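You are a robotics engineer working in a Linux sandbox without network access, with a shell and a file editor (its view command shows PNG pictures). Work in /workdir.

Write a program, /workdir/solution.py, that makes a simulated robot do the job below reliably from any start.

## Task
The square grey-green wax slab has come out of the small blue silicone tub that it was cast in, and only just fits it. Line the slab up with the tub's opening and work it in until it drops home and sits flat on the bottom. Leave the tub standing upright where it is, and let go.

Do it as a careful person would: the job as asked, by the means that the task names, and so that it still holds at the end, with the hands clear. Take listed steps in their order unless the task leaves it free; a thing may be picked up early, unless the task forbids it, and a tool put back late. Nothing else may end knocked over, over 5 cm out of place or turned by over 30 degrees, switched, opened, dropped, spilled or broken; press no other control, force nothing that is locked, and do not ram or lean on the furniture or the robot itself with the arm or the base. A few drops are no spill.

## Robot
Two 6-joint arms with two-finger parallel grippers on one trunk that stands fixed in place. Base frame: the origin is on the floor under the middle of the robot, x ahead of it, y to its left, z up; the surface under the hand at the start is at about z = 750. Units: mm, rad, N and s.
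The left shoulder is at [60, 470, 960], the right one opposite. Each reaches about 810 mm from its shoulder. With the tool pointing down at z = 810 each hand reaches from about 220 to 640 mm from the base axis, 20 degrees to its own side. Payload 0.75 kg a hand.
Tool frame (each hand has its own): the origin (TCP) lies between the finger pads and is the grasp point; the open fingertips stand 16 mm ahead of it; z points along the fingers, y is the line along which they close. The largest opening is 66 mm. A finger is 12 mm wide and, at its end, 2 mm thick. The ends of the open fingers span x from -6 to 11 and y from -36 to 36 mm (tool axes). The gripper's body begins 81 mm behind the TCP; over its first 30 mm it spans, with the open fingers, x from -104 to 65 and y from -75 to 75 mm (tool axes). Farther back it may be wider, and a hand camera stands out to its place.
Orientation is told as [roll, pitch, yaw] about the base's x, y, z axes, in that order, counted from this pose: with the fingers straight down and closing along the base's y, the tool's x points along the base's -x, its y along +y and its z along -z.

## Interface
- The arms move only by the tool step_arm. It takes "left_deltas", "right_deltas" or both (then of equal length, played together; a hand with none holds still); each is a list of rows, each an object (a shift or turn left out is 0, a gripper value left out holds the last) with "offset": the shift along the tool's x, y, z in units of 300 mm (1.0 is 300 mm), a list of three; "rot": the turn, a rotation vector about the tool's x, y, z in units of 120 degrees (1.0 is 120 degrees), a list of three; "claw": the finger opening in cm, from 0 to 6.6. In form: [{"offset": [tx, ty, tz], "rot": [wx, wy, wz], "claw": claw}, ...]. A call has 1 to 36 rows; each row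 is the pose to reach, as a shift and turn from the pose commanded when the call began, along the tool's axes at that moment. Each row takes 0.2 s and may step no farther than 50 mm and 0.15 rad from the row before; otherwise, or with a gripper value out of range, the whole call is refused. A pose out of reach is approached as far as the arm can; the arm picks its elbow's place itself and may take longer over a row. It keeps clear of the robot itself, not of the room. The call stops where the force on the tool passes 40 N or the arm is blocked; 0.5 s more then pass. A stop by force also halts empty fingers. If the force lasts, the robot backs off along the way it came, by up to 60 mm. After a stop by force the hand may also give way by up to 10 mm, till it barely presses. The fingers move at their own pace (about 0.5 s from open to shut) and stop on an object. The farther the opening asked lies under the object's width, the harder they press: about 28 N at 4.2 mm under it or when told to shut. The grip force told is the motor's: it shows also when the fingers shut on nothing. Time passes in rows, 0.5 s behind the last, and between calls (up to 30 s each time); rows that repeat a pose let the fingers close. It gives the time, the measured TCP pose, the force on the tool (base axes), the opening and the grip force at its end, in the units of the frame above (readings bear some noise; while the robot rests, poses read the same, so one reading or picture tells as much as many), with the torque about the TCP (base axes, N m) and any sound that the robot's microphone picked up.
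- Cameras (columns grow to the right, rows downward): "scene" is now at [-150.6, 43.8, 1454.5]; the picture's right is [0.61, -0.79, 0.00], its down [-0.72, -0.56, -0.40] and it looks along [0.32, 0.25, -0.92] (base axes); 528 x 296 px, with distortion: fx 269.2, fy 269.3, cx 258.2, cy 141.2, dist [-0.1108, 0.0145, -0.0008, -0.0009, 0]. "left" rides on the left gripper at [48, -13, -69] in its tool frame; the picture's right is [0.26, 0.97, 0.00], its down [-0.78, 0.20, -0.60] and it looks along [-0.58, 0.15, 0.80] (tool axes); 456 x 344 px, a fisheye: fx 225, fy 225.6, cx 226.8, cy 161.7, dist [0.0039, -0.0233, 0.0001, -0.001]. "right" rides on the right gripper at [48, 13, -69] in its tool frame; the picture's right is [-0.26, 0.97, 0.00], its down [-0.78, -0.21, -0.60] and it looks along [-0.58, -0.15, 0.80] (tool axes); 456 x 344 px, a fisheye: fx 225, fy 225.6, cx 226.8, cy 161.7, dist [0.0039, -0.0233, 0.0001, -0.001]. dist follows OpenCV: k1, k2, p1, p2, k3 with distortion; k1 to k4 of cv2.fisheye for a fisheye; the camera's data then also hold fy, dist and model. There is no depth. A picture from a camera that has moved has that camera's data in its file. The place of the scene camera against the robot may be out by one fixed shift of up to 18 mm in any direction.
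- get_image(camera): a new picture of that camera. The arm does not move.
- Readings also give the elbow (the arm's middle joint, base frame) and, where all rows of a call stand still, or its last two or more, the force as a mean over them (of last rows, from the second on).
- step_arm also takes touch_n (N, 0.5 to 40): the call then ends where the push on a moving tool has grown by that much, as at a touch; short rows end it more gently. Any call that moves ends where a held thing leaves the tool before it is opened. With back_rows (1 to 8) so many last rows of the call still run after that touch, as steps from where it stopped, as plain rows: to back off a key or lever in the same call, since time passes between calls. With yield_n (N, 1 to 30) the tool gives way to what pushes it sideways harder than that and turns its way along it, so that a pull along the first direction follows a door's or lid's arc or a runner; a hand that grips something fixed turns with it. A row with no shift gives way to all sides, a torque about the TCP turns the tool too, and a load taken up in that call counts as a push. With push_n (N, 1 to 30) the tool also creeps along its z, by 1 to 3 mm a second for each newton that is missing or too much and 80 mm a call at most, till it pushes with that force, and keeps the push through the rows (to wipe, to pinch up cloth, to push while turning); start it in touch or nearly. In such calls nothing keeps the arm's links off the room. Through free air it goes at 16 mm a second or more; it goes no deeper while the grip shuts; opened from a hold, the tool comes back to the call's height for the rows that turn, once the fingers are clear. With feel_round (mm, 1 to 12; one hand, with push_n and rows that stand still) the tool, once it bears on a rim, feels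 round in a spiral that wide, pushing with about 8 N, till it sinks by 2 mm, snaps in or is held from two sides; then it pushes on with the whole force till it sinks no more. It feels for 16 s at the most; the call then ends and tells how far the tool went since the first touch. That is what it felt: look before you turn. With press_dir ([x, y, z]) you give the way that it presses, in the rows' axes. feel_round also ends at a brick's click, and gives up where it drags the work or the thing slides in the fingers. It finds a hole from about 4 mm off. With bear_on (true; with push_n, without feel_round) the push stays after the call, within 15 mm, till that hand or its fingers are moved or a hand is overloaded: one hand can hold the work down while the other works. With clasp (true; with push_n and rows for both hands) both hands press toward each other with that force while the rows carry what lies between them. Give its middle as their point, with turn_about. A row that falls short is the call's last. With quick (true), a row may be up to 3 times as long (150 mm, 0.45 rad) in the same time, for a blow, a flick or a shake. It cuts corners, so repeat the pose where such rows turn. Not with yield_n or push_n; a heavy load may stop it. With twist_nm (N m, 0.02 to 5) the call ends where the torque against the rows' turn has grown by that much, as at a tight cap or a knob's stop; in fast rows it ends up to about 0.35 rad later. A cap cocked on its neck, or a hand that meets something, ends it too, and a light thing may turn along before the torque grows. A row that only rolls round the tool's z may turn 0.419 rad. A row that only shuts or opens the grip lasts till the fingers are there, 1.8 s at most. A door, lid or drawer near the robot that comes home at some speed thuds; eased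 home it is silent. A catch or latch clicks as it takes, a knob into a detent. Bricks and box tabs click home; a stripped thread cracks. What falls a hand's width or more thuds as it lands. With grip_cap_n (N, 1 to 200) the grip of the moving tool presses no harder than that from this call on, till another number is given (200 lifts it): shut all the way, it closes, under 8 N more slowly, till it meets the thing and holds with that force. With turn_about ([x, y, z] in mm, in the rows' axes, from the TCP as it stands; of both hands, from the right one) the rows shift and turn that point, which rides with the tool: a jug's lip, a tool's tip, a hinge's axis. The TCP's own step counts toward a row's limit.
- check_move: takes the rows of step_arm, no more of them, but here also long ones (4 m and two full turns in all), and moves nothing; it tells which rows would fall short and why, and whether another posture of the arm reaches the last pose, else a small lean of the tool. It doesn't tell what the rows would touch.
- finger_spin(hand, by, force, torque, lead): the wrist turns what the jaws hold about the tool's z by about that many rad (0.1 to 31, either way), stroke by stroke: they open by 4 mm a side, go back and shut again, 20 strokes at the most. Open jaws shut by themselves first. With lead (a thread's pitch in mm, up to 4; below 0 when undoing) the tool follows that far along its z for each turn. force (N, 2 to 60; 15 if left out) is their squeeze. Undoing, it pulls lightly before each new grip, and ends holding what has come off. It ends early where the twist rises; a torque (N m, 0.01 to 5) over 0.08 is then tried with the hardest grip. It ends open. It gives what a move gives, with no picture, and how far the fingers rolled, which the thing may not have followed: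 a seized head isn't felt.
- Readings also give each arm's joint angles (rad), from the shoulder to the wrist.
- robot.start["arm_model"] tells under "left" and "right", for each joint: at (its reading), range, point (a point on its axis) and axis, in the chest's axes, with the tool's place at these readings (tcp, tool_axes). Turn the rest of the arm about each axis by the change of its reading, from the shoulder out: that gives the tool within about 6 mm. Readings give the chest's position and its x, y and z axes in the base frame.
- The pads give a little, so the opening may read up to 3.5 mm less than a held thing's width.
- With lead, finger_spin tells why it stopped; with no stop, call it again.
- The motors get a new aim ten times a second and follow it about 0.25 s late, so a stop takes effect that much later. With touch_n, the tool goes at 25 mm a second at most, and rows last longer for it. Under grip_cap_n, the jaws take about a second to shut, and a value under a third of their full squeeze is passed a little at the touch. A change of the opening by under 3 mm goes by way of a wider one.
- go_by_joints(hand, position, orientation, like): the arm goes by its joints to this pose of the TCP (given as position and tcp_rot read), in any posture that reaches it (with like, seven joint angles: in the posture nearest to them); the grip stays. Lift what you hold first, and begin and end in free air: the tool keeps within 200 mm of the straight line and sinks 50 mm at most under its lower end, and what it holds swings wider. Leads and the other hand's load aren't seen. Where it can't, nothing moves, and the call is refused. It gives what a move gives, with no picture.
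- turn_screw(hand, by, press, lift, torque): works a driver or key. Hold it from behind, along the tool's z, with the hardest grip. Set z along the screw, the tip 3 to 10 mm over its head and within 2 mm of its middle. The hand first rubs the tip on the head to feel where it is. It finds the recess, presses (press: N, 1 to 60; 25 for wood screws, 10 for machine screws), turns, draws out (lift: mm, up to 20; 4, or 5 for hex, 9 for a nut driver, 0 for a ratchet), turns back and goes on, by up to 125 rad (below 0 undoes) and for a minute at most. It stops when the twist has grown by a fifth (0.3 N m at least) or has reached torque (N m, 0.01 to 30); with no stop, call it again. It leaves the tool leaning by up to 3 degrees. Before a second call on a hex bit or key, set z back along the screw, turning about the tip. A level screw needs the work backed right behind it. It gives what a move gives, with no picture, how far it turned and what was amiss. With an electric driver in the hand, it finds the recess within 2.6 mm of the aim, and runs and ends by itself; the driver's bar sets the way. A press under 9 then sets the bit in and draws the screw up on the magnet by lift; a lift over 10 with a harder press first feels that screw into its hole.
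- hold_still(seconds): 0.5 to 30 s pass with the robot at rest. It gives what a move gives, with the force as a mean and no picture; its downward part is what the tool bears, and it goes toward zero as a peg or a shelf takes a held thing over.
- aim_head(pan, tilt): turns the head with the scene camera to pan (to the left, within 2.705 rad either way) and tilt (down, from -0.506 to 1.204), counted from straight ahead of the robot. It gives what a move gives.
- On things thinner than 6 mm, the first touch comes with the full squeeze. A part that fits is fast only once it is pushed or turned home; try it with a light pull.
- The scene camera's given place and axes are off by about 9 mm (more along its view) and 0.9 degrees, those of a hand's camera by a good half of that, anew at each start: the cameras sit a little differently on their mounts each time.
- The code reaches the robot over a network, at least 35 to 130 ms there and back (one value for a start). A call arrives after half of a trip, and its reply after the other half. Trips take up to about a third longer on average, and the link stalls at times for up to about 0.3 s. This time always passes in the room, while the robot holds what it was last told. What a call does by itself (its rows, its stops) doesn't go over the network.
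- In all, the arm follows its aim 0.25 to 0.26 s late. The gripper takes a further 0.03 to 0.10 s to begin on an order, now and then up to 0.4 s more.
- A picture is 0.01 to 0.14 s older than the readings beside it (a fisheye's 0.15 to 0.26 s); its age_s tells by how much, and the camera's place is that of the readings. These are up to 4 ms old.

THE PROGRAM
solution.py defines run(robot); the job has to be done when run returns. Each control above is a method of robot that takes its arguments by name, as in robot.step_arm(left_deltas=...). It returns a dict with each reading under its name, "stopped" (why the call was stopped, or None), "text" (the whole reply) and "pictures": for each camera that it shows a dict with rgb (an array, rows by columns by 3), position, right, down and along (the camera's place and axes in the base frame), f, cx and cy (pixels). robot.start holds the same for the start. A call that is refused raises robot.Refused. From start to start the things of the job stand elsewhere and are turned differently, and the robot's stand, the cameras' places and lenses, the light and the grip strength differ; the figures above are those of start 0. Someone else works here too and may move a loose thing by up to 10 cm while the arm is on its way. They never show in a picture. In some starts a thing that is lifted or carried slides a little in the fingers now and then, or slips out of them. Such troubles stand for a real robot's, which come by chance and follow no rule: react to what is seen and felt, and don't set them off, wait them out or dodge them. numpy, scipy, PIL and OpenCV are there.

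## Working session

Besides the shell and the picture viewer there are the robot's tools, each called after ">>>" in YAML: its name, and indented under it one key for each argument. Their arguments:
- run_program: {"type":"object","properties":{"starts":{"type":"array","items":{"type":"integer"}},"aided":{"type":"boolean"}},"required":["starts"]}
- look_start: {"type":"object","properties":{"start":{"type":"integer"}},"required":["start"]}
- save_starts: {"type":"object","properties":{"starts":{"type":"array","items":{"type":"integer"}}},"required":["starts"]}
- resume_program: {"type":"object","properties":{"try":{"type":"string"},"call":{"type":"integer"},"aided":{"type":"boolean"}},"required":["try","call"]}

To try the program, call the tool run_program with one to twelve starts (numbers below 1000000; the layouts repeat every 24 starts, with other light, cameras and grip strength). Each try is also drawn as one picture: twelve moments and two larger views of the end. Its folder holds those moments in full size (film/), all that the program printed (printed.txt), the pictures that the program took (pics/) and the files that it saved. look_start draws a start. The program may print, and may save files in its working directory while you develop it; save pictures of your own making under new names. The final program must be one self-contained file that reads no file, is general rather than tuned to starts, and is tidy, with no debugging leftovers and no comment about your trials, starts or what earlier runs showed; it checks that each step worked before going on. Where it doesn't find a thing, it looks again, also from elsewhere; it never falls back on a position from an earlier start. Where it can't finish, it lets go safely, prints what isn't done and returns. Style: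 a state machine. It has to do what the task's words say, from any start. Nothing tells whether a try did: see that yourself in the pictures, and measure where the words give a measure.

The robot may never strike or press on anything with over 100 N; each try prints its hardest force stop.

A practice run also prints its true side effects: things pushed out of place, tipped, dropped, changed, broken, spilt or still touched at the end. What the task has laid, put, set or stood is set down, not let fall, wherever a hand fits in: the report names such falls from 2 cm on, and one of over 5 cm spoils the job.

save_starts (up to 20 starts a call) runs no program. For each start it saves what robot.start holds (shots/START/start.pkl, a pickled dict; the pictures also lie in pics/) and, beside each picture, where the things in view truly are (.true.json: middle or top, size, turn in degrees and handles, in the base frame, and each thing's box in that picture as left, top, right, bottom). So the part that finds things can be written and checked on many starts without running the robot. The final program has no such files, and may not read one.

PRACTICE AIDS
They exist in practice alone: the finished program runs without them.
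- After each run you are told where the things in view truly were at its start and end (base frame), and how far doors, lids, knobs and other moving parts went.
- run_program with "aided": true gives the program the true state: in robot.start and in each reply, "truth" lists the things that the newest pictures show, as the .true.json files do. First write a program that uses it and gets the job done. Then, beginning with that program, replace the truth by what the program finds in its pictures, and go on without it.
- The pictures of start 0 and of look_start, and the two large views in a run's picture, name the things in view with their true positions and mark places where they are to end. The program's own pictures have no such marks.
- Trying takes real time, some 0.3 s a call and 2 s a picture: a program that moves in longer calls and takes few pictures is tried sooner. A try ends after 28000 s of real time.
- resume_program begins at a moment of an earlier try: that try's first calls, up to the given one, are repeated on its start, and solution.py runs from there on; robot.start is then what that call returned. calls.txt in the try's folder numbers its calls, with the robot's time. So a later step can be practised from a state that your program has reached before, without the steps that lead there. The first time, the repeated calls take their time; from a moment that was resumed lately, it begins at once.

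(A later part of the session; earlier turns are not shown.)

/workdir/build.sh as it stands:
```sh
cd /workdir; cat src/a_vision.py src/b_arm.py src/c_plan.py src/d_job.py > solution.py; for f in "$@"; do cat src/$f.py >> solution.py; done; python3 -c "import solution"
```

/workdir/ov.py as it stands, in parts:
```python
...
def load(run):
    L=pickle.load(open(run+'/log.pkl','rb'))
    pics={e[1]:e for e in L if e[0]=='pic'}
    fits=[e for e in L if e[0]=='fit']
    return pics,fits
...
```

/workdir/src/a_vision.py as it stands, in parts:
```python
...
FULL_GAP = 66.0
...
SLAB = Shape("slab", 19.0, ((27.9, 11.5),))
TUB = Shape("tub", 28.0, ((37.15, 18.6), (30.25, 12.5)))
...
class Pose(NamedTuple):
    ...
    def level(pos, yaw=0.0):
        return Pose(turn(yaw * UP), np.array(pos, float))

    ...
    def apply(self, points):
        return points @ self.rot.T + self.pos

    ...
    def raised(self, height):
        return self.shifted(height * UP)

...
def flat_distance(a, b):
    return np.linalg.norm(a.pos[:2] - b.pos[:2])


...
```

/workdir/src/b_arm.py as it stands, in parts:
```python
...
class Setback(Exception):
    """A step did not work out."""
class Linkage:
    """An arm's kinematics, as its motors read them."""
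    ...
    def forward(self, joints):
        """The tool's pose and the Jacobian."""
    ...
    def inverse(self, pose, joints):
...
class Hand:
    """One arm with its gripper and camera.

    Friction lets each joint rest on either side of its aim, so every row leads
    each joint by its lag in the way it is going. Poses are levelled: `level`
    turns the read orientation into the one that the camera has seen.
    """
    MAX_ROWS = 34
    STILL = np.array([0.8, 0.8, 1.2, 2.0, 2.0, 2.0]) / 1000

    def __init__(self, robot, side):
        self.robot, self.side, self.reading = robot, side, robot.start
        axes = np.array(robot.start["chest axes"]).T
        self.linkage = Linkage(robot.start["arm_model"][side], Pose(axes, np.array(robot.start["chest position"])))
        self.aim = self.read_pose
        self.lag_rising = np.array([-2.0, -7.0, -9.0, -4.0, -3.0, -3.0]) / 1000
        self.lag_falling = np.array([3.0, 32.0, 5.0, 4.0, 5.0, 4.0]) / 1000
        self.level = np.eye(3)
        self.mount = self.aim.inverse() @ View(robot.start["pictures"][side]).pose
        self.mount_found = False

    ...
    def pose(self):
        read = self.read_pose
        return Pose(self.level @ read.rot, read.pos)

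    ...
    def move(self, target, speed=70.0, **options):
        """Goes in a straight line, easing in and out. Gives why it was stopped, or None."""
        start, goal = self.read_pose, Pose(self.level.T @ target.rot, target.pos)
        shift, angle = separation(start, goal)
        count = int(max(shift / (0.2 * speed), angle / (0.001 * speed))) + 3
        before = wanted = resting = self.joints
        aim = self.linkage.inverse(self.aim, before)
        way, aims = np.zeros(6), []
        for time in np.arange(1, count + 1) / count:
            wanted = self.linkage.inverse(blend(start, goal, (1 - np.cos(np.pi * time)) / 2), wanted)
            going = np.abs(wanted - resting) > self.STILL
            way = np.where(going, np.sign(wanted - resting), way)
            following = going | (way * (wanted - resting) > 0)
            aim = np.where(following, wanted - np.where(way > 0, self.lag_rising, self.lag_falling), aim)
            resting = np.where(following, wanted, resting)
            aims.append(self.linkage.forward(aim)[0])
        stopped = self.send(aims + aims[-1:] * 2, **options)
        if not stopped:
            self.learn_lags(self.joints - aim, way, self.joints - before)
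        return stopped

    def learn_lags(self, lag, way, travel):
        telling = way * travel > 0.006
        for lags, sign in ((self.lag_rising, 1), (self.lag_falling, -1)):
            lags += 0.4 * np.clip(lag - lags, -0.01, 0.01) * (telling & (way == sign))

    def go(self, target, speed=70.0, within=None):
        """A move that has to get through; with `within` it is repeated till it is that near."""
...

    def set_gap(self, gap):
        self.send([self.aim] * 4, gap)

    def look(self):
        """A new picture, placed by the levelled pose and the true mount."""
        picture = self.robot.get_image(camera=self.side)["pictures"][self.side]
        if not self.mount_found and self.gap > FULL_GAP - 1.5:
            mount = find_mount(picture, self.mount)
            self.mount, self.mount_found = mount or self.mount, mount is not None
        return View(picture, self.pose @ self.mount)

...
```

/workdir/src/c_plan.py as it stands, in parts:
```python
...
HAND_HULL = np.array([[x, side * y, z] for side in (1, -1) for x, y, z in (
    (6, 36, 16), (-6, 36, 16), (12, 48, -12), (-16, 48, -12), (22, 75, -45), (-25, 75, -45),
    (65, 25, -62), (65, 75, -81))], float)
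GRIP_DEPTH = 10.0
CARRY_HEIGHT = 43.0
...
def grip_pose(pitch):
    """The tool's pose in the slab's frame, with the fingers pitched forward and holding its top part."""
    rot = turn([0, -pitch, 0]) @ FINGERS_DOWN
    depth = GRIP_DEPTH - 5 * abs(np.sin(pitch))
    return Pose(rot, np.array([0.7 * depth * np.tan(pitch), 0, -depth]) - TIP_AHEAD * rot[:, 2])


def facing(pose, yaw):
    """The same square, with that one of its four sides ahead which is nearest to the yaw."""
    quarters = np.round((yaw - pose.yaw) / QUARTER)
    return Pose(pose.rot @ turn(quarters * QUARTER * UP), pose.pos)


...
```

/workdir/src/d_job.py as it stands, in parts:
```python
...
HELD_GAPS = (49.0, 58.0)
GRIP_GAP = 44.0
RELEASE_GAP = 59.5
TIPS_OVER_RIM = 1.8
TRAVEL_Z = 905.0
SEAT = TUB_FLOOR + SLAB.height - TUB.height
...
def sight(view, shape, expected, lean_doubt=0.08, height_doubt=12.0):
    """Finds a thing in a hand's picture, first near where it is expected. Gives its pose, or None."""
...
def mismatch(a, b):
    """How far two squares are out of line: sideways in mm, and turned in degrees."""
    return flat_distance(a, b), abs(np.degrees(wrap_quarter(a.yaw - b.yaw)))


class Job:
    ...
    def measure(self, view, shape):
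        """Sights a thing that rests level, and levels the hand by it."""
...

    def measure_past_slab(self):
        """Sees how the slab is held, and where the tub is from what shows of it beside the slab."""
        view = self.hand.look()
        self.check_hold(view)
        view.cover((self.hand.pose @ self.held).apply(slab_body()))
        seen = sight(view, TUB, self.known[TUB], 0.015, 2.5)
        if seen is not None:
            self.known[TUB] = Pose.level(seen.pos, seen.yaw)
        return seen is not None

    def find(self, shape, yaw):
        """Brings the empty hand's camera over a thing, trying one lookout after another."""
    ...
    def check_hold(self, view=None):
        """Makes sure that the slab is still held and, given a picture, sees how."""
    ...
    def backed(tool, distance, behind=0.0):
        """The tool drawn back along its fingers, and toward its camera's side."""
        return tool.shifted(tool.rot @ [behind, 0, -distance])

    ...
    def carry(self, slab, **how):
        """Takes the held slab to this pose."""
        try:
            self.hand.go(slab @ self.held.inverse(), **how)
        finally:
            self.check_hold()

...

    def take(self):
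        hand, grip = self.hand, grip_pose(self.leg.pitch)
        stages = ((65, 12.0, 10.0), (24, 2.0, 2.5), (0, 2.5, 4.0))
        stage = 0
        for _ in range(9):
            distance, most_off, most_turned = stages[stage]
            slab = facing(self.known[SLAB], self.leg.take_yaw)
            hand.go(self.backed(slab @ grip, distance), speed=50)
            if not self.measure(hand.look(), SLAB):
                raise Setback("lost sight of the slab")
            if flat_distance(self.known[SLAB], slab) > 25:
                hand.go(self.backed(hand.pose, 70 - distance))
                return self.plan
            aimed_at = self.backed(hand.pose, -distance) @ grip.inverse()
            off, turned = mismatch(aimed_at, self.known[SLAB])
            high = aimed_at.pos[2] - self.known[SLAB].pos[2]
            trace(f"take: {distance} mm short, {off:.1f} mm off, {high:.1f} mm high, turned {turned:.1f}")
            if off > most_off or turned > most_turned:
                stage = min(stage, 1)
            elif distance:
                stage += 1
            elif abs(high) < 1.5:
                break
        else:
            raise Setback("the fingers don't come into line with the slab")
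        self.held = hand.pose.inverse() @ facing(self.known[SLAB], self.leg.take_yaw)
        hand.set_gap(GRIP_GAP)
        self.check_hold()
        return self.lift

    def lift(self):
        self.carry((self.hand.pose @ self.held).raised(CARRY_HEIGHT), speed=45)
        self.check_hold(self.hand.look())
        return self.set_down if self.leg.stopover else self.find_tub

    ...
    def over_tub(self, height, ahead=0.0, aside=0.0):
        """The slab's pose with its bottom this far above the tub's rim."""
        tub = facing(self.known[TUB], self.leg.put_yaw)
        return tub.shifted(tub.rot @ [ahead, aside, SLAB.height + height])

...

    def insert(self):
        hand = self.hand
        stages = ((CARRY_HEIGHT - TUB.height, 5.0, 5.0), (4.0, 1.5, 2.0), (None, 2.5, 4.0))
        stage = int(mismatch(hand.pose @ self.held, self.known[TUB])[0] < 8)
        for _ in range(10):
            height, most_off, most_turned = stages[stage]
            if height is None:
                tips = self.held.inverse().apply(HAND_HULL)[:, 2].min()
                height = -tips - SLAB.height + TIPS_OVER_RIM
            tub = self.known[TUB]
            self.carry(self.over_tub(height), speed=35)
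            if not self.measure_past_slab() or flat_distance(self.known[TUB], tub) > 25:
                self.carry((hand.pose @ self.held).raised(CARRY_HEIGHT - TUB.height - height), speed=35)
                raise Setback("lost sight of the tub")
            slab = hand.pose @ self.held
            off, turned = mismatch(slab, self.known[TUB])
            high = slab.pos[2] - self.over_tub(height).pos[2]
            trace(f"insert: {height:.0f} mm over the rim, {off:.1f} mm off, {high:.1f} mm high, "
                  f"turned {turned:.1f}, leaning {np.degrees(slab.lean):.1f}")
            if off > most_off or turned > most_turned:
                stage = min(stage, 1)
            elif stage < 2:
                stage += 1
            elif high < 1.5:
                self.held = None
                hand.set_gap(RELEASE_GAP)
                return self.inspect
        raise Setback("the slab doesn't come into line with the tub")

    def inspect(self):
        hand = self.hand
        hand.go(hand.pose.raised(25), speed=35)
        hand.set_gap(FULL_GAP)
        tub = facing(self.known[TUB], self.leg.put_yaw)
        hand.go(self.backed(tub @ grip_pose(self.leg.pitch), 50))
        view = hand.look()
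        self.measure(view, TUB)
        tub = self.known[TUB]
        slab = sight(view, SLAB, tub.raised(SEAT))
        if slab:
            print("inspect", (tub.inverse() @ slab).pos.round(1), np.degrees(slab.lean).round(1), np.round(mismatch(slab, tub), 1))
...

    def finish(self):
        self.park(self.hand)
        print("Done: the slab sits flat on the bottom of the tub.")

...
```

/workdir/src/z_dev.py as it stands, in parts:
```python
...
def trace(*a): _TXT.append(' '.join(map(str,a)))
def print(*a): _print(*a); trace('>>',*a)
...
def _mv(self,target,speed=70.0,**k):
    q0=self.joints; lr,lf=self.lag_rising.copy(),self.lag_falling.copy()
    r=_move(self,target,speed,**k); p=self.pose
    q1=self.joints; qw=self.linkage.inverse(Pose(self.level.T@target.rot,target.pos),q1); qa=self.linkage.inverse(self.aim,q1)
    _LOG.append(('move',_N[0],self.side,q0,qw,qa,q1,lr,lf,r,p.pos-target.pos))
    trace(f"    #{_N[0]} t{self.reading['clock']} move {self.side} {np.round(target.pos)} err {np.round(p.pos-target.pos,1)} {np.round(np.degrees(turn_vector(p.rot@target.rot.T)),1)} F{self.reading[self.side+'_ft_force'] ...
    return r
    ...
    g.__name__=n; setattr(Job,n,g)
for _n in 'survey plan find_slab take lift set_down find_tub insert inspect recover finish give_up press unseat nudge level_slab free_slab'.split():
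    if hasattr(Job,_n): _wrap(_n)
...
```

```bash
cd /workdir && cat > kf.py <<'EOF'
import sys,pickle,glob,numpy as np
exec(open('src/a_vision.py').read()); exec(open('src/b_arm.py').read())
from scipy.optimize import minimize
np.set_printoptions(suppress=True,linewidth=220,precision=2)
D=[]
for run in sys.argv[1:]:
    s=int(run.split('start')[1])%24; st=pickle.load(open(f'shots/{s}/start.pkl','rb'))
    for side in('left','right'):
        L=Linkage(st['arm_model'][side],Pose(np.array(st['chest axes']).T,np.array(st['chest position']))); R=[]
        for e in pickle.load(open(run+'/log.pkl','rb')):
            if e[0]=='move' and e[2]==side and not e[9]:
                _,n,_,q0,qw,qa,q1,lr,lf,r,err=e[:11]
                way=e[11] if len(e)>11 else np.where(abs(qw-qa-lr)<2e-4,1,np.where(abs(qw-qa-lf)<2e-4,-1,0))
                R.append(((q1-qa)*1e3,way,np.linalg.norm(qw-q0),L.forward(q1)[1],err,(q1-qw)*1e3,np.linalg.norm(L.forward(qw)[0].pos-L.forward(q0)[0].pos)))
        if R: D.append(R)
def sim(bias0,band0,q,r,pb,q0):
    E=[];O=[]
    for R in D:
        x=np.c_[bias0,band0].astype(float); P=np.tile(np.diag([64.,pb**2]),(6,1,1))
        for lag,way,dist,J,err,dq,mm in R:
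            P[:,0,0]+=(q*min(dist,1))**2+q0**2
            H=np.c_[np.ones(6),-way]; inn=np.where(way!=0,lag-(H*x).sum(1),dq)
            if mm<50: E.append(J[:3]@inn/1e3); O.append(err)
            PH=np.einsum('jab,jb->ja',P,H); K=PH/((PH*H).sum(1)+r*r)[:,None]*(way!=0)[:,None]
            x+=K*inn[:,None]; P-=K[:,:,None]*PH[:,None]
    return np.array(E),np.array(O),x
b0=[0,12,-2,0,1,0]; w0=[2.5,19,7,2.5,4.5,3]
for q in(5,10,20):
  for q0 in (0.3,1,2):
    for pb in (0.5,2):
        E,O,x=sim(b0,w0,q,2.5,pb,q0); print(q,q0,pb,np.sqrt((E**2).mean(0)),abs(E).max(0),'old',np.sqrt((O**2).mean(0)),abs(O).max(0),x[:,1])
EOF
python3 kf.py runs/009_start2 runs/009_start4
```

```text
5 0.3 0.5 [0.66 0.8  1.28] [1.99 2.1  3.04] old [1.03 1.11 2.08] [2.57 3.02 5.6 ] [ 2.49 18.96  7.01  2.5   4.5   2.97]
5 0.3 2 [0.68 0.92 1.36] [2.17 3.11 2.99] old [1.03 1.11 2.08] [2.57 3.02 5.6 ] [ 2.34 18.36  7.11  2.5   4.56  2.57]
5 1 0.5 [0.68 0.8  1.23] [2.05 2.21 2.97] old [1.03 1.11 2.08] [2.57 3.02 5.6 ] [ 2.49 18.96  7.01  2.5   4.5   2.97]
5 1 2 [0.7  0.92 1.31] [2.19 3.1  2.94] old [1.03 1.11 2.08] [2.57 3.02 5.6 ] [ 2.34 18.37  7.11  2.5   4.56  2.58]
5 2 0.5 [0.71 0.83 1.19] [2.16 2.43 2.98] old [1.03 1.11 2.08] [2.57 3.02 5.6 ] [ 2.49 18.96  7.01  2.5   4.5   2.97]
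5 2 2 [0.73 0.93 1.28] [2.21 3.07 2.8 ] old [1.03 1.11 2.08] [2.57 3.02 5.6 ] [ 2.34 18.39  7.11  2.5   4.55  2.59]
10 0.3 0.5 [0.69 0.81 1.2 ] [2.01 2.15 2.78] old [1.03 1.11 2.08] [2.57 3.02 5.6 ] [ 2.49 18.98  7.    2.5   4.5   2.98]
10 0.3 2 [0.7  0.93 1.29] [2.32 3.21 2.74] old [1.03 1.11 2.08] [2.57 3.02 5.6 ] [ 2.41 18.64  7.06  2.5   4.53  2.76]
10 1 0.5 [0.7  0.82 1.18] [2.06 2.26 2.78] old [1.03 1.11 2.08] [2.57 3.02 5.6 ] [ 2.49 18.98  7.    2.5   4.5   2.98]
10 1 2 [0.72 0.93 1.27] [2.34 3.19 2.73] old [1.03 1.11 2.08] [2.57 3.02 5.6 ] [ 2.41 18.64  7.06  2.5   4.53  2.76]
10 2 0.5 [0.73 0.85 1.17] [2.16 2.47 3.11] old [1.03 1.11 2.08] [2.57 3.02 5.6 ] [ 2.49 18.98  7.    2.5   4.5   2.98]
10 2 2 [0.75 0.95 1.27] [2.38 3.12 2.71] old [1.03 1.11 2.08] [2.57 3.02 5.6 ] [ 2.41 18.64  7.06  2.5   4.53  2.76]
20 0.3 0.5 [0.73 0.83 1.18] [2.09 2.37 3.  ] old [1.03 1.11 2.08] [2.57 3.02 5.6 ] [ 2.5  18.99  7.    2.5   4.5   2.99]
20 0.3 2 [0.74 0.92 1.24] [2.37 2.97 2.85] old [1.03 1.11 2.08] [2.57 3.02 5.6 ] [ 2.47 18.87  7.02  2.5   4.51  2.91]
20 1 0.5 [0.74 0.84 1.17] [2.12 2.44 3.08] old [1.03 1.11 2.08] [2.57 3.02 5.6 ] [ 2.5  18.99  7.    2.5   4.5   2.99]
20 1 2 [0.75 0.93 1.24] [2.39 2.97 2.93] old [1.03 1.11 2.08] [2.57 3.02 5.6 ] [ 2.47 18.87  7.02  2.5   4.51  2.91]
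20 2 0.5 [0.75 0.87 1.17] [2.18 2.58 3.28] old [1.03 1.11 2.08] [2.57 3.02 5.6 ] [ 2.5  18.99  7.    2.5   4.5   2.99]
20 2 2 [0.77 0.94 1.25] [2.43 2.94 3.14] old [1.03 1.11 2.08] [2.57 3.02 5.6 ] [ 2.47 18.87  7.02  2.5   4.51  2.91]
```

```bash
cd /workdir && python3 - <<'EOF'
p='src/b_arm.py'; s=open(p).read()
s=s.replace('''    Friction lets each joint rest on either side of its aim, so every row leads
    each joint by its lag in the way it is going. Poses are levelled: `level`
    turns the read orientation into the one that the camera has seen.''','''    A joint rests short of its aim by its friction, and beside it by a sag that
    is learnt from move to move; every row leads by both. Poses are levelled:
    `level` turns the read orientation into the one that the camera has seen.''')
s=s.replace('''2.0, 2.0, 2.0]) / 1000
''','''2.0, 2.0, 2.0]) / 1000
    FRICTION = np.array([2.5, 19.0, 7.0, 2.5, 4.5, 3.0]) / 1000
''')
s=s.replace('''        self.lag_rising = np.array([-2.0, -7.0, -9.0, -4.0, -3.0, -3.0]) / 1000
        self.lag_falling = np.array([3.0, 32.0, 5.0, 4.0, 5.0, 4.0]) / 1000
''','''        self.sag = np.array([0.0, 12.0, -2.0, 0.0, 1.0, 0.0]) / 1000
''')
s=s.replace("before = wanted = resting = self.joints","wanted = resting = self.joints").replace("aim = self.linkage.inverse(self.aim, before)","aim = self.linkage.inverse(self.aim, resting)")
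s=s.replace("wanted - np.where(way > 0, self.lag_rising, self.lag_falling)","wanted + way * self.FRICTION - self.sag")
a=s.index("            self.learn_lags("); b=s.index("    def go(")
s=s[:a]+'''            self.sag += 0.6 * np.clip(self.joints - resting, -0.015, 0.015) * (way != 0)
        return stopped

'''+s[b:]
a=s.index("    def go("); b=s.index("    def set_gap(")
s=s[:a]+'''    def go(self, target, speed=70.0):
        """A move that has to get through. Friction alone can cause a stop, so it gets a second, slower try."""
        if self.move(target, speed):
            stopped = self.move(target, min(speed, 25.0))
            if stopped:
                raise Setback(f"the {self.side} hand was stopped: {stopped}")

'''+s[b:]
open(p,'w').write(s)

p='src/z_dev.py'; s=open(p).read()
s=s.replace("lr,lf=self.lag_rising.copy(),self.lag_falling.copy()","lr,lf=self.sag-self.FRICTION,self.sag+self.FRICTION")
s=s.replace("recover finish give_up","recover finish give_up release put_back")
open(p,'w').write(s)
p='src/c_plan.py'; s=open(p).read()
s=s.replace("GRIP_DEPTH = 10.0","GRIP_DEPTH = 9.5")
open(p,'w').write(s)

p='src/d_job.py'; s=open(p).read()
s=s.replace("TIPS_OVER_RIM = 1.8","TIPS_OVER_RIM = 2.3")
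s=s.replace('''    def measure_past_slab(self):''','''    def refine(self, view, shape):
        """Sights a level thing again, trusting its known height and the hand's level."""
        seen = sight(view, shape, self.known[shape], 0.015, 2.5)
        if seen is not None:
            self.known[shape] = Pose.level(seen.pos, seen.yaw)
        return seen is not None

    def measure_past_slab(self):''')
s=s.replace('''        seen = sight(view, TUB, self.known[TUB], 0.015, 2.5)
        if seen is not None:
            self.known[TUB] = Pose.level(seen.pos, seen.yaw)
        return seen is not None

    def find(''','''        return self.refine(view, TUB)

    def find(''')
a=s.index("    def take(self):"); b=s.index("    def lift(self):")
s=s[:a]+'''    def take(self):
        """Brings the fingers down beside the slab in stages, with a look at each, and grips."""
        hand, grip = self.hand, grip_pose(self.leg.pitch)
        distance = 65
        for _ in range(10):
            slab = facing(self.known[SLAB], self.leg.take_yaw)
            hand.go(self.backed(slab @ grip, distance), speed=50)
            if not (self.measure if distance > 50 else self.refine)(hand.look(), SLAB):
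                raise Setback("lost sight of the slab")
            if flat_distance(self.known[SLAB], slab) > 25:
                hand.go(self.backed(hand.pose, 70 - distance))
                return self.plan
            slab = facing(self.known[SLAB], self.leg.take_yaw)
            error = slab.inverse() @ self.backed(hand.pose, -distance) @ grip.inverse()
            along, across, high = np.abs(error.pos)
            off = max(0.7 * along, across, np.degrees(abs(error.yaw)) * 0.8)
            trace(f"take: {distance} mm short, {error.pos.round(1)} off, turned {np.degrees(error.yaw):.1f}")
            if distance > 50:
                distance = 24 if off < 12 else distance
            elif off > (2.5 if distance else 4.2):
                distance = 24
            elif distance or high > 1.6:
                distance = 0
            else:
                self.held = hand.pose.inverse() @ slab
                hand.set_gap(GRIP_GAP)
                self.check_hold()
                return self.lift
        raise Setback("the fingers don't come into line with the slab")

'''+s[b:]
a=s.index("    def insert(self):"); b=s.index("    def finish(self):")
s=s[:a]+'''    def insert(self):
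        """Lines the slab up just over the opening, then lowers it till the fingertips are almost on the rim."""
        hand = self.hand
        off, turned = mismatch(hand.pose @ self.held, self.known[TUB])
        height = 4.0 if off < 8 and turned < 8 else CARRY_HEIGHT - TUB.height
        for _ in range(14):
            tub = self.known[TUB]
            self.carry(self.over_tub(height), speed=35)
            if not self.measure_past_slab() or flat_distance(self.known[TUB], tub) > 25:
                raise Setback("lost sight of the tub")
            slab = hand.pose @ self.held
            off, turned = mismatch(slab, self.known[TUB])
            tips = hand.pose.apply(HAND_HULL)[:, 2].min() - self.known[TUB].pos[2]
            trace(f"insert: {height:.0f} mm over the rim, {off:.1f} mm off, tips {tips:.1f}, "
                  f"turned {turned:.1f}, leaning {np.degrees(slab.lean):.1f}")
            off = max(off, 0.8 * turned, 0.6 * np.degrees(slab.lean))
            if height > 4:
                height = 4.0 if off < 8 else height
            elif off > (2.2 if height > 0 else 4.0):
                height = 4.0
            elif height > 0 or off > 3.0 or abs(tips - TIPS_OVER_RIM) > 1.8:
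                height = TIPS_OVER_RIM - self.held.inverse().apply(HAND_HULL)[:, 2].min() - SLAB.height
            else:
                return self.release
        raise Setback("the slab doesn't come into line with the tub")

    def release(self):
        """Opens just enough for the slab to drop home. Fingertips caught in the opening are drawn in again."""
        hand = self.hand
        hand.set_gap(RELEASE_GAP)
        if hand.gap < RELEASE_GAP - 1.5:
            hand.set_gap(GRIP_GAP)
            if hand.gap > HELD_GAPS[0]:
                raise Setback("the fingers can't open")
        self.held = None
        hand.go(hand.pose.raised(25), speed=35)
        return self.inspect

    def inspect(self):
        hand = self.hand
        hand.set_gap(FULL_GAP)
        tub = facing(self.known[TUB], self.leg.put_yaw)
        hand.go(self.backed(tub @ grip_pose(self.leg.pitch), 50))
        view = hand.look()
        self.measure(view, TUB)
        tub = self.known[TUB]
        slab = sight(view, SLAB, tub.raised(SEAT))
        if slab:
            print("inspect", (tub.inverse() @ slab).pos.round(1), np.degrees(slab.lean).round(1), np.round(mismatch(slab, tub), 1))
        return self.finish

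    def recover(self):
        if self.held is not None:
            self.carry((self.hand.pose @ self.held).raised(15))
            return self.set_down if self.leg.stopover else self.find_tub
        if self.hand:
            self.hand.go(self.backed(self.hand.pose, 50))
            self.hand.set_gap(FULL_GAP)
            self.hand.look()
        return self.survey

'''+s[b:]
open(p,'w').write(s)
EOF
sh build.sh z_dev && python3 -c "import solution"
```

```text
(no output)
```

>>> run_program:
  starts: [9,10,11,12,13,14,16,17]
  aided: true

```text
start 9: the program ran to its end; ended at 72 s after 34 calls; force stops 0; side effects: none; picture: runs/010_start9/film.png
truly, at the start (base frame, mm): grey-green wax slab middle [432.0, 164.0, 759.0], turned -114.0 degrees; blue tub top [309.0, -63.0, 754.0], turned -91.0 degrees; seven-cup succulent mould middle [561.0, -63.0, 836.0], turned -80.0 degrees; blue silicone tub middle [309.0, -63.0, 764.0], turned -91.0 degrees; tool case lid middle [623.0, -75.0, 815.0], turned to -0.0 degrees (shut 0.0, open 100.0); round candle glass middle [560.0, 260.0, 773.0], turned -90.0 degrees; white tool case middle [623.0, -75.0, 778.0], turned -90.0 degrees; pink heart mould middle [584.0, -241.0, 756.0], turned -87.0 degrees; tabbed wick middle [600.0, 315.0, 785.0], turned -90.0 degrees; kitchen scale middle [625.0, 125.0, 759.0], turned -90.0 degrees; brown mailer box middle [552.0, 400.0, 763.0], turned -88.0 degrees; tabbed wick middle [632.0, 327.0, 785.0], turned -90.0 degrees; round candle glass middle [650.0, 265.0, 773.0], turned -90.0 degrees; plain white heart tealight middle [699.0, -154.0, 764.0], turned -90.0 degrees; green wax cactus middle [678.0, -245.0, 764.0], turned -82.0 degrees; tabbed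 wick middle [664.0, 339.0, 785.0], turned -90.0 degrees
truly, at the end (base frame, mm): grey-green wax slab middle [310.0, -63.0, 763.0], turned -91.0 degrees; blue tub top [309.0, -63.0, 754.0], turned -91.0 degrees; brown mailer box middle [552.0, 400.0, 763.0], turned -88.0 degrees; round candle glass middle [560.0, 260.0, 773.0], turned -90.0 degrees; blue silicone tub middle [309.0, -63.0, 764.0], turned -91.0 degrees; flat daisy mould middle [573.0, -461.0, 755.0], turned -77.0 degrees; pink heart mould middle [584.0, -241.0, 756.0], turned -87.0 degrees; cactus mould middle [537.0, -588.0, 769.0], turned -90.0 degrees; seven-cup succulent mould middle [561.0, -63.0, 836.0], turned -80.0 degrees; ink pad middle [600.0, 545.0, 758.0], turned -90.0 degrees; round candle glass middle [650.0, 265.0, 773.0], turned -90.0 degrees; lime wax heart middle [676.0, -333.0, 810.0], turned 159.0 degrees; rose-shaped wax succulent middle [651.0, -368.0, 759.0], turned -90.0 degrees; rubber stamp middle [660.0, 400.0, 789.0], turned -85.0 degrees; kitchen scale tare button middle [539.0, 70.0, 769.0], slid to -0.0 (shut 0.0, open 2.0); pointed wax succulent middle [652.0, -399.0, 758.0], turned -90.0 degrees
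truly, parts that move: tool case lid turns from 0 (shut) to 100 (open) degrees: -0 at the start, -0 to -0 on the way, -0 at the end; kitchen scale tare button slides from 0 (shut) to 2 (open) mm: -0 at the start, -0 to -0 on the way, -0 at the end
inspect [ 1.3 -0.1 -5.4] 0.5 [1.3 0.3]
Done: the slab sits flat on the bottom of the tub.

start 10: the program ran to its end; ended at 61 s after 34 calls; force stops 0; side effects: none; picture: runs/010_start10/film.png
truly, at the start (base frame, mm): grey-green wax slab middle [302.0, 26.0, 759.0], turned 154.0 degrees; blue tub top [444.0, -192.0, 754.0], turned -1.0 degrees; kitchen scale tare button middle [539.0, 70.0, 769.0], slid to -0.0 (shut 0.0, open 2.0); blue silicone tub middle [444.0, -192.0, 764.0], turned -1.0 degrees; flat daisy mould middle [573.0, -461.0, 755.0], turned -77.0 degrees; lime wax heart middle [676.0, -333.0, 810.0], turned 159.0 degrees; seven-cup succulent mould middle [561.0, -63.0, 836.0], turned -80.0 degrees; lime wax heart middle [682.0, -346.0, 803.0], turned 77.0 degrees; pink heart mould middle [584.0, -241.0, 756.0], turned -87.0 degrees; lime wax heart middle [696.0, -330.0, 808.0], turned 27.0 degrees; small flower mould middle [534.0, -533.0, 756.0], turned -65.0 degrees; rose-shaped wax succulent middle [651.0, -368.0, 759.0], turned -90.0 degrees; pointed wax succulent middle [652.0, -399.0, 758.0], turned -90.0 degrees; tulip glass of lime hearts middle [686.0, -339.0, 777.0], turned -39.0 degrees; ochre wax heart middle [666.0, -302.0, 754.0], turned 110.0 degrees; plump-leaved wax succulent middle [666.0, -428.0, 757.0], turned -90.0 degrees
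truly, at the end (base frame, mm): grey-green wax slab middle [443.0, -193.0, 763.0], turned 179.0 degrees; blue tub top [444.0, -192.0, 754.0], turned -1.0 degrees; blue silicone tub middle [444.0, -192.0, 764.0], turned -1.0 degrees; brown mailer box middle [552.0, 400.0, 763.0], turned -88.0 degrees; round candle glass middle [560.0, 260.0, 773.0], turned -90.0 degrees; flat daisy mould middle [573.0, -461.0, 755.0], turned -77.0 degrees; pink heart mould middle [584.0, -241.0, 756.0], turned -87.0 degrees; small flower mould middle [534.0, -533.0, 756.0], turned -65.0 degrees; seven-cup succulent mould middle [561.0, -63.0, 836.0], turned -80.0 degrees; ink pad middle [600.0, 545.0, 758.0], turned -90.0 degrees; lime wax heart middle [676.0, -333.0, 810.0], turned 159.0 degrees; rose-shaped wax succulent middle [651.0, -368.0, 759.0], turned -90.0 degrees; round candle glass middle [650.0, 265.0, 773.0], turned -90.0 degrees; kitchen scale tare button middle [539.0, 70.0, 769.0], slid to -0.0 (shut 0.0, open 2.0); rubber stamp middle [660.0, 400.0, 789.0], turned -85.0 degrees; pointed wax succulent middle [652.0, -399.0, 758.0], turned -90.0 degrees
truly, parts that move: kitchen scale tare button slides from 0 (shut) to 2 (open) mm: -0 at the start, -0 to -0 on the way, -0 at the end; tool case lid turns from 0 (shut) to 100 (open) degrees: -0 at the start, -0 to -0 on the way, -0 at the end
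inspect [-1.6 -0.4 -5. ] 1.9 [1.6 0.2]
Done: the slab sits flat on the bottom of the tub.

start 11: the program ran to its end; ended at 73 s after 36 calls; force stops 0; side effects: none; picture: runs/010_start11/film.png
truly, at the start (base frame, mm): grey-green wax slab middle [355.0, 54.0, 759.0], turned 6.0 degrees; blue tub top [427.0, -118.0, 754.0], turned -11.0 degrees; blue silicone tub middle [427.0, -118.0, 764.0], turned -11.0 degrees; round candle glass middle [610.0, 210.0, 773.0], turned -90.0 degrees; tabbed wick middle [650.0, 265.0, 785.0], turned -90.0 degrees; seven-cup succulent mould middle [611.0, -113.0, 836.0], turned -80.0 degrees; brown mailer box middle [602.0, 350.0, 763.0], turned -88.0 degrees; kitchen scale middle [675.0, 75.0, 759.0], turned -90.0 degrees; round candle glass middle [700.0, 215.0, 773.0], turned -90.0 degrees; tool case lid middle [673.0, -125.0, 815.0], turned to -0.0 degrees (shut 0.0, open 100.0); pink heart mould middle [634.0, -291.0, 756.0], turned -87.0 degrees; rubber stamp middle [710.0, 350.0, 789.0], turned -85.0 degrees; white tool case middle [673.0, -125.0, 778.0], turned -90.0 degrees
truly, at the end (base frame, mm): grey-green wax slab middle [427.0, -117.0, 763.0], turned -11.0 degrees; blue tub top [427.0, -118.0, 754.0], turned -11.0 degrees; blue silicone tub middle [427.0, -118.0, 764.0], turned -11.0 degrees; brown mailer box middle [602.0, 350.0, 763.0], turned -88.0 degrees; round candle glass middle [610.0, 210.0, 773.0], turned -90.0 degrees; pink heart mould middle [634.0, -291.0, 756.0], turned -87.0 degrees; seven-cup succulent mould middle [611.0, -113.0, 836.0], turned -80.0 degrees; tabbed wick middle [650.0, 265.0, 785.0], turned -90.0 degrees; flat daisy mould middle [623.0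, -511.0, 755.0], turned -77.0 degrees; ink pad middle [650.0, 495.0, 758.0], turned -90.0 degrees; small flower mould middle [584.0, -583.0, 756.0], turned -65.0 degrees
truly, parts that move: tool case lid turns from 0 (shut) to 100 (open) degrees: -0 at the start, -0 to -0 on the way, -0 at the end; kitchen scale tare button slides from 0 (shut) to 2 (open) mm: -0 at the start, -0 to -0 on the way, -0 at the end
inspect [ 0.8  0.  -5.4] 0.1 [0.8 0.2]
Done: the slab sits flat on the bottom of the tub.

start 12: the program ran to its end; ended at 61 s after 33 calls; force stops 0; side effects: none; picture: runs/010_start12/film.png
truly, at the start (base frame, mm): grey-green wax slab middle [241.0, 39.0, 759.0], turned 158.0 degrees; blue tub top [255.0, -82.0, 754.0], turned -47.0 degrees; kitchen scale tare button middle [489.0, 120.0, 769.0], slid to -0.0 (shut 0.0, open 2.0); seven-cup succulent mould middle [511.0, -13.0, 836.0], turned -80.0 degrees; blue silicone tub middle [255.0, -82.0, 764.0], turned -47.0 degrees; tool case lid middle [573.0, -25.0, 815.0], turned to -0.0 degrees (shut 0.0, open 100.0); kitchen scale middle [575.0, 175.0, 759.0], turned -90.0 degrees; round candle glass middle [510.0, 310.0, 773.0], turned -90.0 degrees; white tool case middle [573.0, -25.0, 778.0], turned -90.0 degrees; pink heart mould middle [534.0, -191.0, 756.0], turned -87.0 degrees; tabbed wick middle [550.0, 365.0, 785.0], turned -90.0 degrees; lime wax heart middle [626.0, -283.0, 810.0], turned 159.0 degrees; round candle glass middle [600.0, 315.0, 773.0], turned -90.0 degrees; lime wax heart middle [634.0, -280.0, 798.0], turned 136.0 degrees; lime wax heart middle [646.0, -280.0, 808.0], turned 27.0 degrees; flat daisy mould middle [523.0, -411.0, 755.0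], turned -77.0 degrees
truly, at the end (base frame, mm): grey-green wax slab middle [254.0, -83.0, 763.0], turned -137.0 degrees; blue tub top [255.0, -82.0, 754.0], turned -47.0 degrees; round candle glass middle [510.0, 310.0, 773.0], turned -90.0 degrees; brown mailer box middle [502.0, 450.0, 763.0], turned -88.0 degrees; flat daisy mould middle [523.0, -411.0, 755.0], turned -77.0 degrees; small flower mould middle [484.0, -483.0, 756.0], turned -65.0 degrees; blue silicone tub middle [255.0, -82.0, 764.0], turned -47.0 degrees; cactus mould middle [488.0, -538.0, 769.0], turned -90.0 degrees; pink heart mould middle [534.0, -191.0, 756.0], turned -87.0 degrees; kitchen scale tare button middle [489.0, 120.0, 769.0], slid to -0.0 (shut 0.0, open 2.0); round candle glass middle [600.0, 315.0, 773.0], turned -90.0 degrees; rose-shaped wax succulent middle [601.0, -318.0, 759.0], turned -90.0 degrees; pointed wax succulent middle [602.0, -349.0, 758.0], turned -90.0 degrees; lime wax heart middle [626.0, -283.0, 810.0], turned 159.0 degrees; lime wax heart middle [632.0, -296.0, 803.0], turned 77.0 degrees; sage wax heart middle [640.0, -332.0, 803.0], turned 99.0 degrees
truly, parts that move: kitchen scale tare button slides from 0 (shut) to 2 (open) mm: -0 at the start, -0 to -0 on the way, -0 at the end; tool case lid turns from 0 (shut) to 100 (open) degrees: -0 at the start, -0 to -0 on the way, -0 at the end
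inspect [-1.  -0.2 -5.9] 0.3 [1.1 0.5]
Done: the slab sits flat on the bottom of the tub.

start 13: the program ran to its end; ended at 53 s after 32 calls; force stops 0; side effects: none; picture: runs/010_start13/film.png
truly, at the start (base frame, mm): grey-green wax slab middle [337.0, 2.0, 759.0], turned -100.0 degrees; blue tub top [427.0, -49.0, 754.0], turned -119.0 degrees; blue silicone tub middle [427.0, -49.0, 764.0], turned -119.0 degrees; kitchen scale tare button middle [539.0, 120.0, 769.0], slid to -0.0 (shut 0.0, open 2.0); seven-cup succulent mould middle [561.0, -13.0, 836.0], turned -80.0 degrees; pink heart mould middle [584.0, -191.0, 756.0], turned -87.0 degrees; round candle glass middle [560.0, 310.0, 773.0], turned -90.0 degrees; kitchen scale middle [625.0, 175.0, 759.0], turned -90.0 degrees; tool case lid middle [623.0, -25.0, 815.0], turned to -0.0 degrees (shut 0.0, open 100.0); lime wax heart middle [676.0, -283.0, 810.0], turned 159.0 degrees; white tool case middle [623.0, -25.0, 778.0], turned -90.0 degrees; flat daisy mould middle [573.0, -411.0, 755.0], turned -77.0 degrees; round candle glass middle [650.0, 315.0, 773.0], turned -90.0 degrees; ochre wax heart middle [666.0, -252.0, 754.0], turned 110.0 degrees; green wax cactus middle [678.0, -195.0, 764.0], turned -82.0 degrees; rose-shaped wax succulent middle [651.0, -318.0, 759.0], turned -90.0 degrees
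truly, at the end (base frame, mm): grey-green wax slab middle [427.0, -49.0, 763.0], turned -119.0 degrees; blue tub top [427.0, -49.0, 754.0], turned -119.0 degrees; round candle glass middle [560.0, 310.0, 773.0], turned -90.0 degrees; brown mailer box middle [552.0, 450.0, 763.0], turned -88.0 degrees; small flower mould middle [534.0, -483.0, 756.0], turned -65.0 degrees; flat daisy mould middle [573.0, -411.0, 755.0], turned -77.0 degrees; blue silicone tub middle [427.0, -49.0, 764.0], turned -119.0 degrees; cactus mould middle [538.0, -538.0, 769.0], turned -90.0 degrees; kitchen scale tare button middle [539.0, 120.0, 769.0], slid to -0.0 (shut 0.0, open 2.0); tabbed wick middle [632.0, 377.0, 785.0], turned -90.0 degrees; pink heart mould middle [584.0, -191.0, 756.0], turned -87.0 degrees; round candle glass middle [650.0, 315.0, 773.0], turned -90.0 degrees; rose-shaped wax succulent middle [651.0, -318.0, 759.0], turned -90.0 degrees; pointed wax succulent middle [652.0, -349.0, 758.0], turned -90.0 degrees; tabbed wick middle [664.0, 389.0, 785.0], turned -90.0 degrees; lime wax heart middle [676.0, -283.0, 810.0], turned 159.0 degrees
truly, parts that move: kitchen scale tare button slides from 0 (shut) to 2 (open) mm: -0 at the start, -0 to -0 on the way, -0 at the end; tool case lid turns from 0 (shut) to 100 (open) degrees: -0 at the start, -0 to -0 on the way, -0 at the end
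inspect [ 0.2 -0.1 -5.3] 0.6 [0.3 0. ]
Done: the slab sits flat on the bottom of the tub.

start 14: the program ran to its end; ended at 51 s after 32 calls; force stops 0; side effects: none; picture: runs/010_start14/film.png
truly, at the start (base frame, mm): grey-green wax slab middle [377.0, -30.0, 759.0], turned 135.0 degrees; blue tub top [336.0, -127.0, 754.0], turned -64.0 degrees; seven-cup succulent mould middle [561.0, -63.0, 836.0], turned -80.0 degrees; kitchen scale tare button middle [539.0, 70.0, 769.0], slid to -0.0 (shut 0.0, open 2.0); blue silicone tub middle [336.0, -127.0, 764.0], turned -64.0 degrees; flat daisy mould middle [573.0, -461.0, 755.0], turned -77.0 degrees; pink heart mould middle [584.0, -241.0, 756.0], turned -87.0 degrees; lime wax heart middle [676.0, -333.0, 810.0], turned 159.0 degrees; small flower mould middle [535.0, -533.0, 756.0], turned -65.0 degrees; tool case lid middle [623.0, -75.0, 815.0], turned to -0.0 degrees (shut 0.0, open 100.0); rose-shaped wax succulent middle [651.0, -368.0, 759.0], turned -90.0 degrees; lime wax heart middle [696.0, -330.0, 808.0], turned 27.0 degrees; pointed wax succulent middle [652.0, -399.0, 758.0], turned -90.0 degrees; cactus mould middle [538.0, -588.0, 769.0], turned -90.0 degrees; ochre wax heart middle [666.0, -302.0, 754.0], turned 110.0 degrees; tulip glass of lime hearts middle [686.0, -339.0, 777.0], turned -39.0 degrees
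truly, at the end (base frame, mm): grey-green wax slab middle [336.0, -127.0, 763.0], turned 116.0 degrees; blue tub top [336.0, -127.0, 754.0], turned -64.0 degrees; blue silicone tub middle [336.0, -127.0, 764.0], turned -64.0 degrees; brown mailer box middle [552.0, 400.0, 763.0], turned -88.0 degrees; round candle glass middle [560.0, 260.0, 773.0], turned -90.0 degrees; flat daisy mould middle [573.0, -461.0, 755.0], turned -77.0 degrees; pink heart mould middle [584.0, -241.0, 756.0], turned -87.0 degrees; small flower mould middle [535.0, -533.0, 756.0], turned -65.0 degrees; cactus mould middle [538.0, -588.0, 769.0], turned -90.0 degrees; seven-cup succulent mould middle [561.0, -63.0, 836.0], turned -80.0 degrees; lime wax heart middle [676.0, -333.0, 810.0], turned 159.0 degrees; rose-shaped wax succulent middle [651.0, -368.0, 759.0], turned -90.0 degrees; ink pad middle [600.0, 545.0, 758.0], turned -90.0 degrees; pointed wax succulent middle [652.0, -399.0, 758.0], turned -90.0 degrees; round candle glass middle [650.0, 265.0, 773.0], turned -90.0 degrees; kitchen scale tare button middle [539.0, 70.0, 769.0], slid to -0.0 (shut 0.0, open 2.0)
truly, parts that move: kitchen scale tare button slides from 0 (shut) to 2 (open) mm: -0 at the start, -0 to -0 on the way, -0 at the end; tool case lid turns from 0 (shut) to 100 (open) degrees: -0 at the start, -0 to -0 on the way, -0 at the end
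inspect [ 0.1 -0.1 -5.6] 0.2 [0.1 0. ]
Done: the slab sits flat on the bottom of the tub.

start 16: the program ran to its end; ended at 63 s after 36 calls; force stops 0; side effects: none; picture: runs/010_start16/film.png
truly, at the start (base frame, mm): grey-green wax slab middle [384.0, 86.0, 759.0], turned 110.0 degrees; blue tub top [285.0, 22.0, 754.0], turned 43.0 degrees; round candle glass middle [560.0, 310.0, 773.0], turned -90.0 degrees; blue silicone tub middle [285.0, 22.0, 764.0], turned 43.0 degrees; tabbed wick middle [600.0, 365.0, 785.0], turned -90.0 degrees; brown mailer box middle [552.0, 450.0, 763.0], turned -88.0 degrees; kitchen scale middle [625.0, 175.0, 759.0], turned -90.0 degrees; tabbed wick middle [632.0, 377.0, 785.0], turned -90.0 degrees; round candle glass middle [650.0, 315.0, 773.0], turned -90.0 degrees; seven-cup succulent mould middle [561.0, -13.0, 836.0], turned -80.0 degrees; tabbed wick middle [664.0, 389.0, 785.0], turned -90.0 degrees; rubber stamp middle [660.0, 450.0, 789.0], turned -85.0 degrees; tool case lid middle [623.0, -25.0, 815.0], turned to -0.0 degrees (shut 0.0, open 100.0); order card middle [728.0, 316.0, 751.0], its own corners [[701.0, 356.0, 750.0], [701.0, 276.0, 750.0], [756.0, 276.0, 750.0], [756.0, 356.0, 750.0]], 100% lying open; cedar oil bottle middle [810.0, 210.0, 1018.0], turned -170.0 degrees; white tool case middle [623.0, -25.0, 778.0], turned -90.0 degrees
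truly, at the end (base frame, mm): grey-green wax slab middle [285.0, 21.0, 763.0], turned 133.0 degrees; blue tub top [285.0, 22.0, 754.0], turned 43.0 degrees; round candle glass middle [560.0, 310.0, 773.0], turned -90.0 degrees; brown mailer box middle [552.0, 450.0, 763.0], turned -88.0 degrees; small flower mould middle [534.0, -483.0, 756.0], turned -65.0 degrees; flat daisy mould middle [573.0, -411.0, 755.0], turned -77.0 degrees; cactus mould middle [538.0, -538.0, 769.0], turned -90.0 degrees; blue silicone tub middle [285.0, 22.0, 764.0], turned 43.0 degrees; kitchen scale tare button middle [539.0, 120.0, 769.0], slid to -0.0 (shut 0.0, open 2.0); pink heart mould middle [584.0, -191.0, 756.0], turned -87.0 degrees; round candle glass middle [650.0, 315.0, 773.0], turned -90.0 degrees; rose-shaped wax succulent middle [651.0, -318.0, 759.0], turned -90.0 degrees; pointed wax succulent middle [652.0, -349.0, 758.0], turned -90.0 degrees; lime wax heart middle [676.0, -283.0, 810.0], turned 159.0 degrees; heat dial middle [578.0, -584.0, 778.0], turned to 0.0 degrees (shut 0.0, open 252.0); kitchen scale middle [625.0, 175.0, 759.0], turned -90.0 degrees
truly, parts that move: tool case lid turns from 0 (shut) to 100 (open) degrees: -0 at the start, -0 to -0 on the way, -0 at the end; heat dial turns from 0 (shut) to 252 (open) degrees: 0 at the start, 0 to 0 on the way, 0 at the end; kitchen scale tare button slides from 0 (shut) to 2 (open) mm: -0 at the start, -0 to -0 on the way, -0 at the end
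inspect [-0.4 -1.  -5.8] 0.1 [1.  0.5]
Done: the slab sits flat on the bottom of the tub.

start 17: the program ran to its end; ended at 104 s after 52 calls; force stops 0; side effects: none; picture: runs/010_start17/film.png
truly, at the start (base frame, mm): grey-green wax slab middle [504.0, 94.0, 759.0], turned -103.0 degrees; blue tub top [487.0, -166.0, 754.0], turned 79.0 degrees; round candle glass middle [610.0, 210.0, 773.0], turned -90.0 degrees; tabbed wick middle [650.0, 265.0, 785.0], turned -90.0 degrees; blue silicone tub middle [487.0, -166.0, 764.0], turned 79.0 degrees; brown mailer box middle [602.0, 350.0, 763.0], turned -88.0 degrees; seven-cup succulent mould middle [611.0, -113.0, 836.0], turned -80.0 degrees; kitchen scale middle [675.0, 75.0, 759.0], turned -90.0 degrees; round candle glass middle [700.0, 215.0, 773.0], turned -90.0 degrees; rubber stamp middle [710.0, 350.0, 789.0], turned -85.0 degrees; tool case lid middle [673.0, -125.0, 815.0], turned to -0.0 degrees (shut 0.0, open 100.0); order card middle [778.0, 216.0, 751.0], its own corners [[751.0, 256.0, 750.0], [751.0, 176.0, 750.0], [806.0, 176.0, 750.0], [806.0, 256.0, 750.0]], 100% lying open; white tool case middle [673.0, -125.0, 778.0], turned -90.0 degrees
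truly, at the end (base frame, mm): grey-green wax slab middle [487.0, -167.0, 763.0], turned 170.0 degrees; blue tub top [487.0, -166.0, 754.0], turned 79.0 degrees; blue silicone tub middle [487.0, -166.0, 764.0], turned 79.0 degrees; brown mailer box middle [602.0, 350.0, 763.0], turned -88.0 degrees; round candle glass middle [610.0, 210.0, 773.0], turned -90.0 degrees; pink heart mould middle [634.0, -291.0, 756.0], turned -87.0 degrees; seven-cup succulent mould middle [611.0, -113.0, 836.0], turned -80.0 degrees; ink pad middle [650.0, 495.0, 758.0], turned -90.0 degrees; flat daisy mould middle [623.0, -511.0, 755.0], turned -77.0 degrees; small flower mould middle [584.0, -583.0, 756.0], turned -65.0 degrees; rubber stamp middle [710.0, 350.0, 789.0], turned -85.0 degrees
truly, parts that move: tool case lid turns from 0 (shut) to 100 (open) degrees: -0 at the start, -0 to -0 on the way, -0 at the end; kitchen scale tare button slides from 0 (shut) to 2 (open) mm: -0 at the start, -0 to -0 on the way, -0 at the end; dial turns from 0 (shut) to 355 (open) degrees: 0 at the start, 0 to 0 on the way, 0 at the end
inspect [-0.4 -0.6 -5. ] 0.4 [0.7 0.5]
Done: the slab sits flat on the bottom of the tub.
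```

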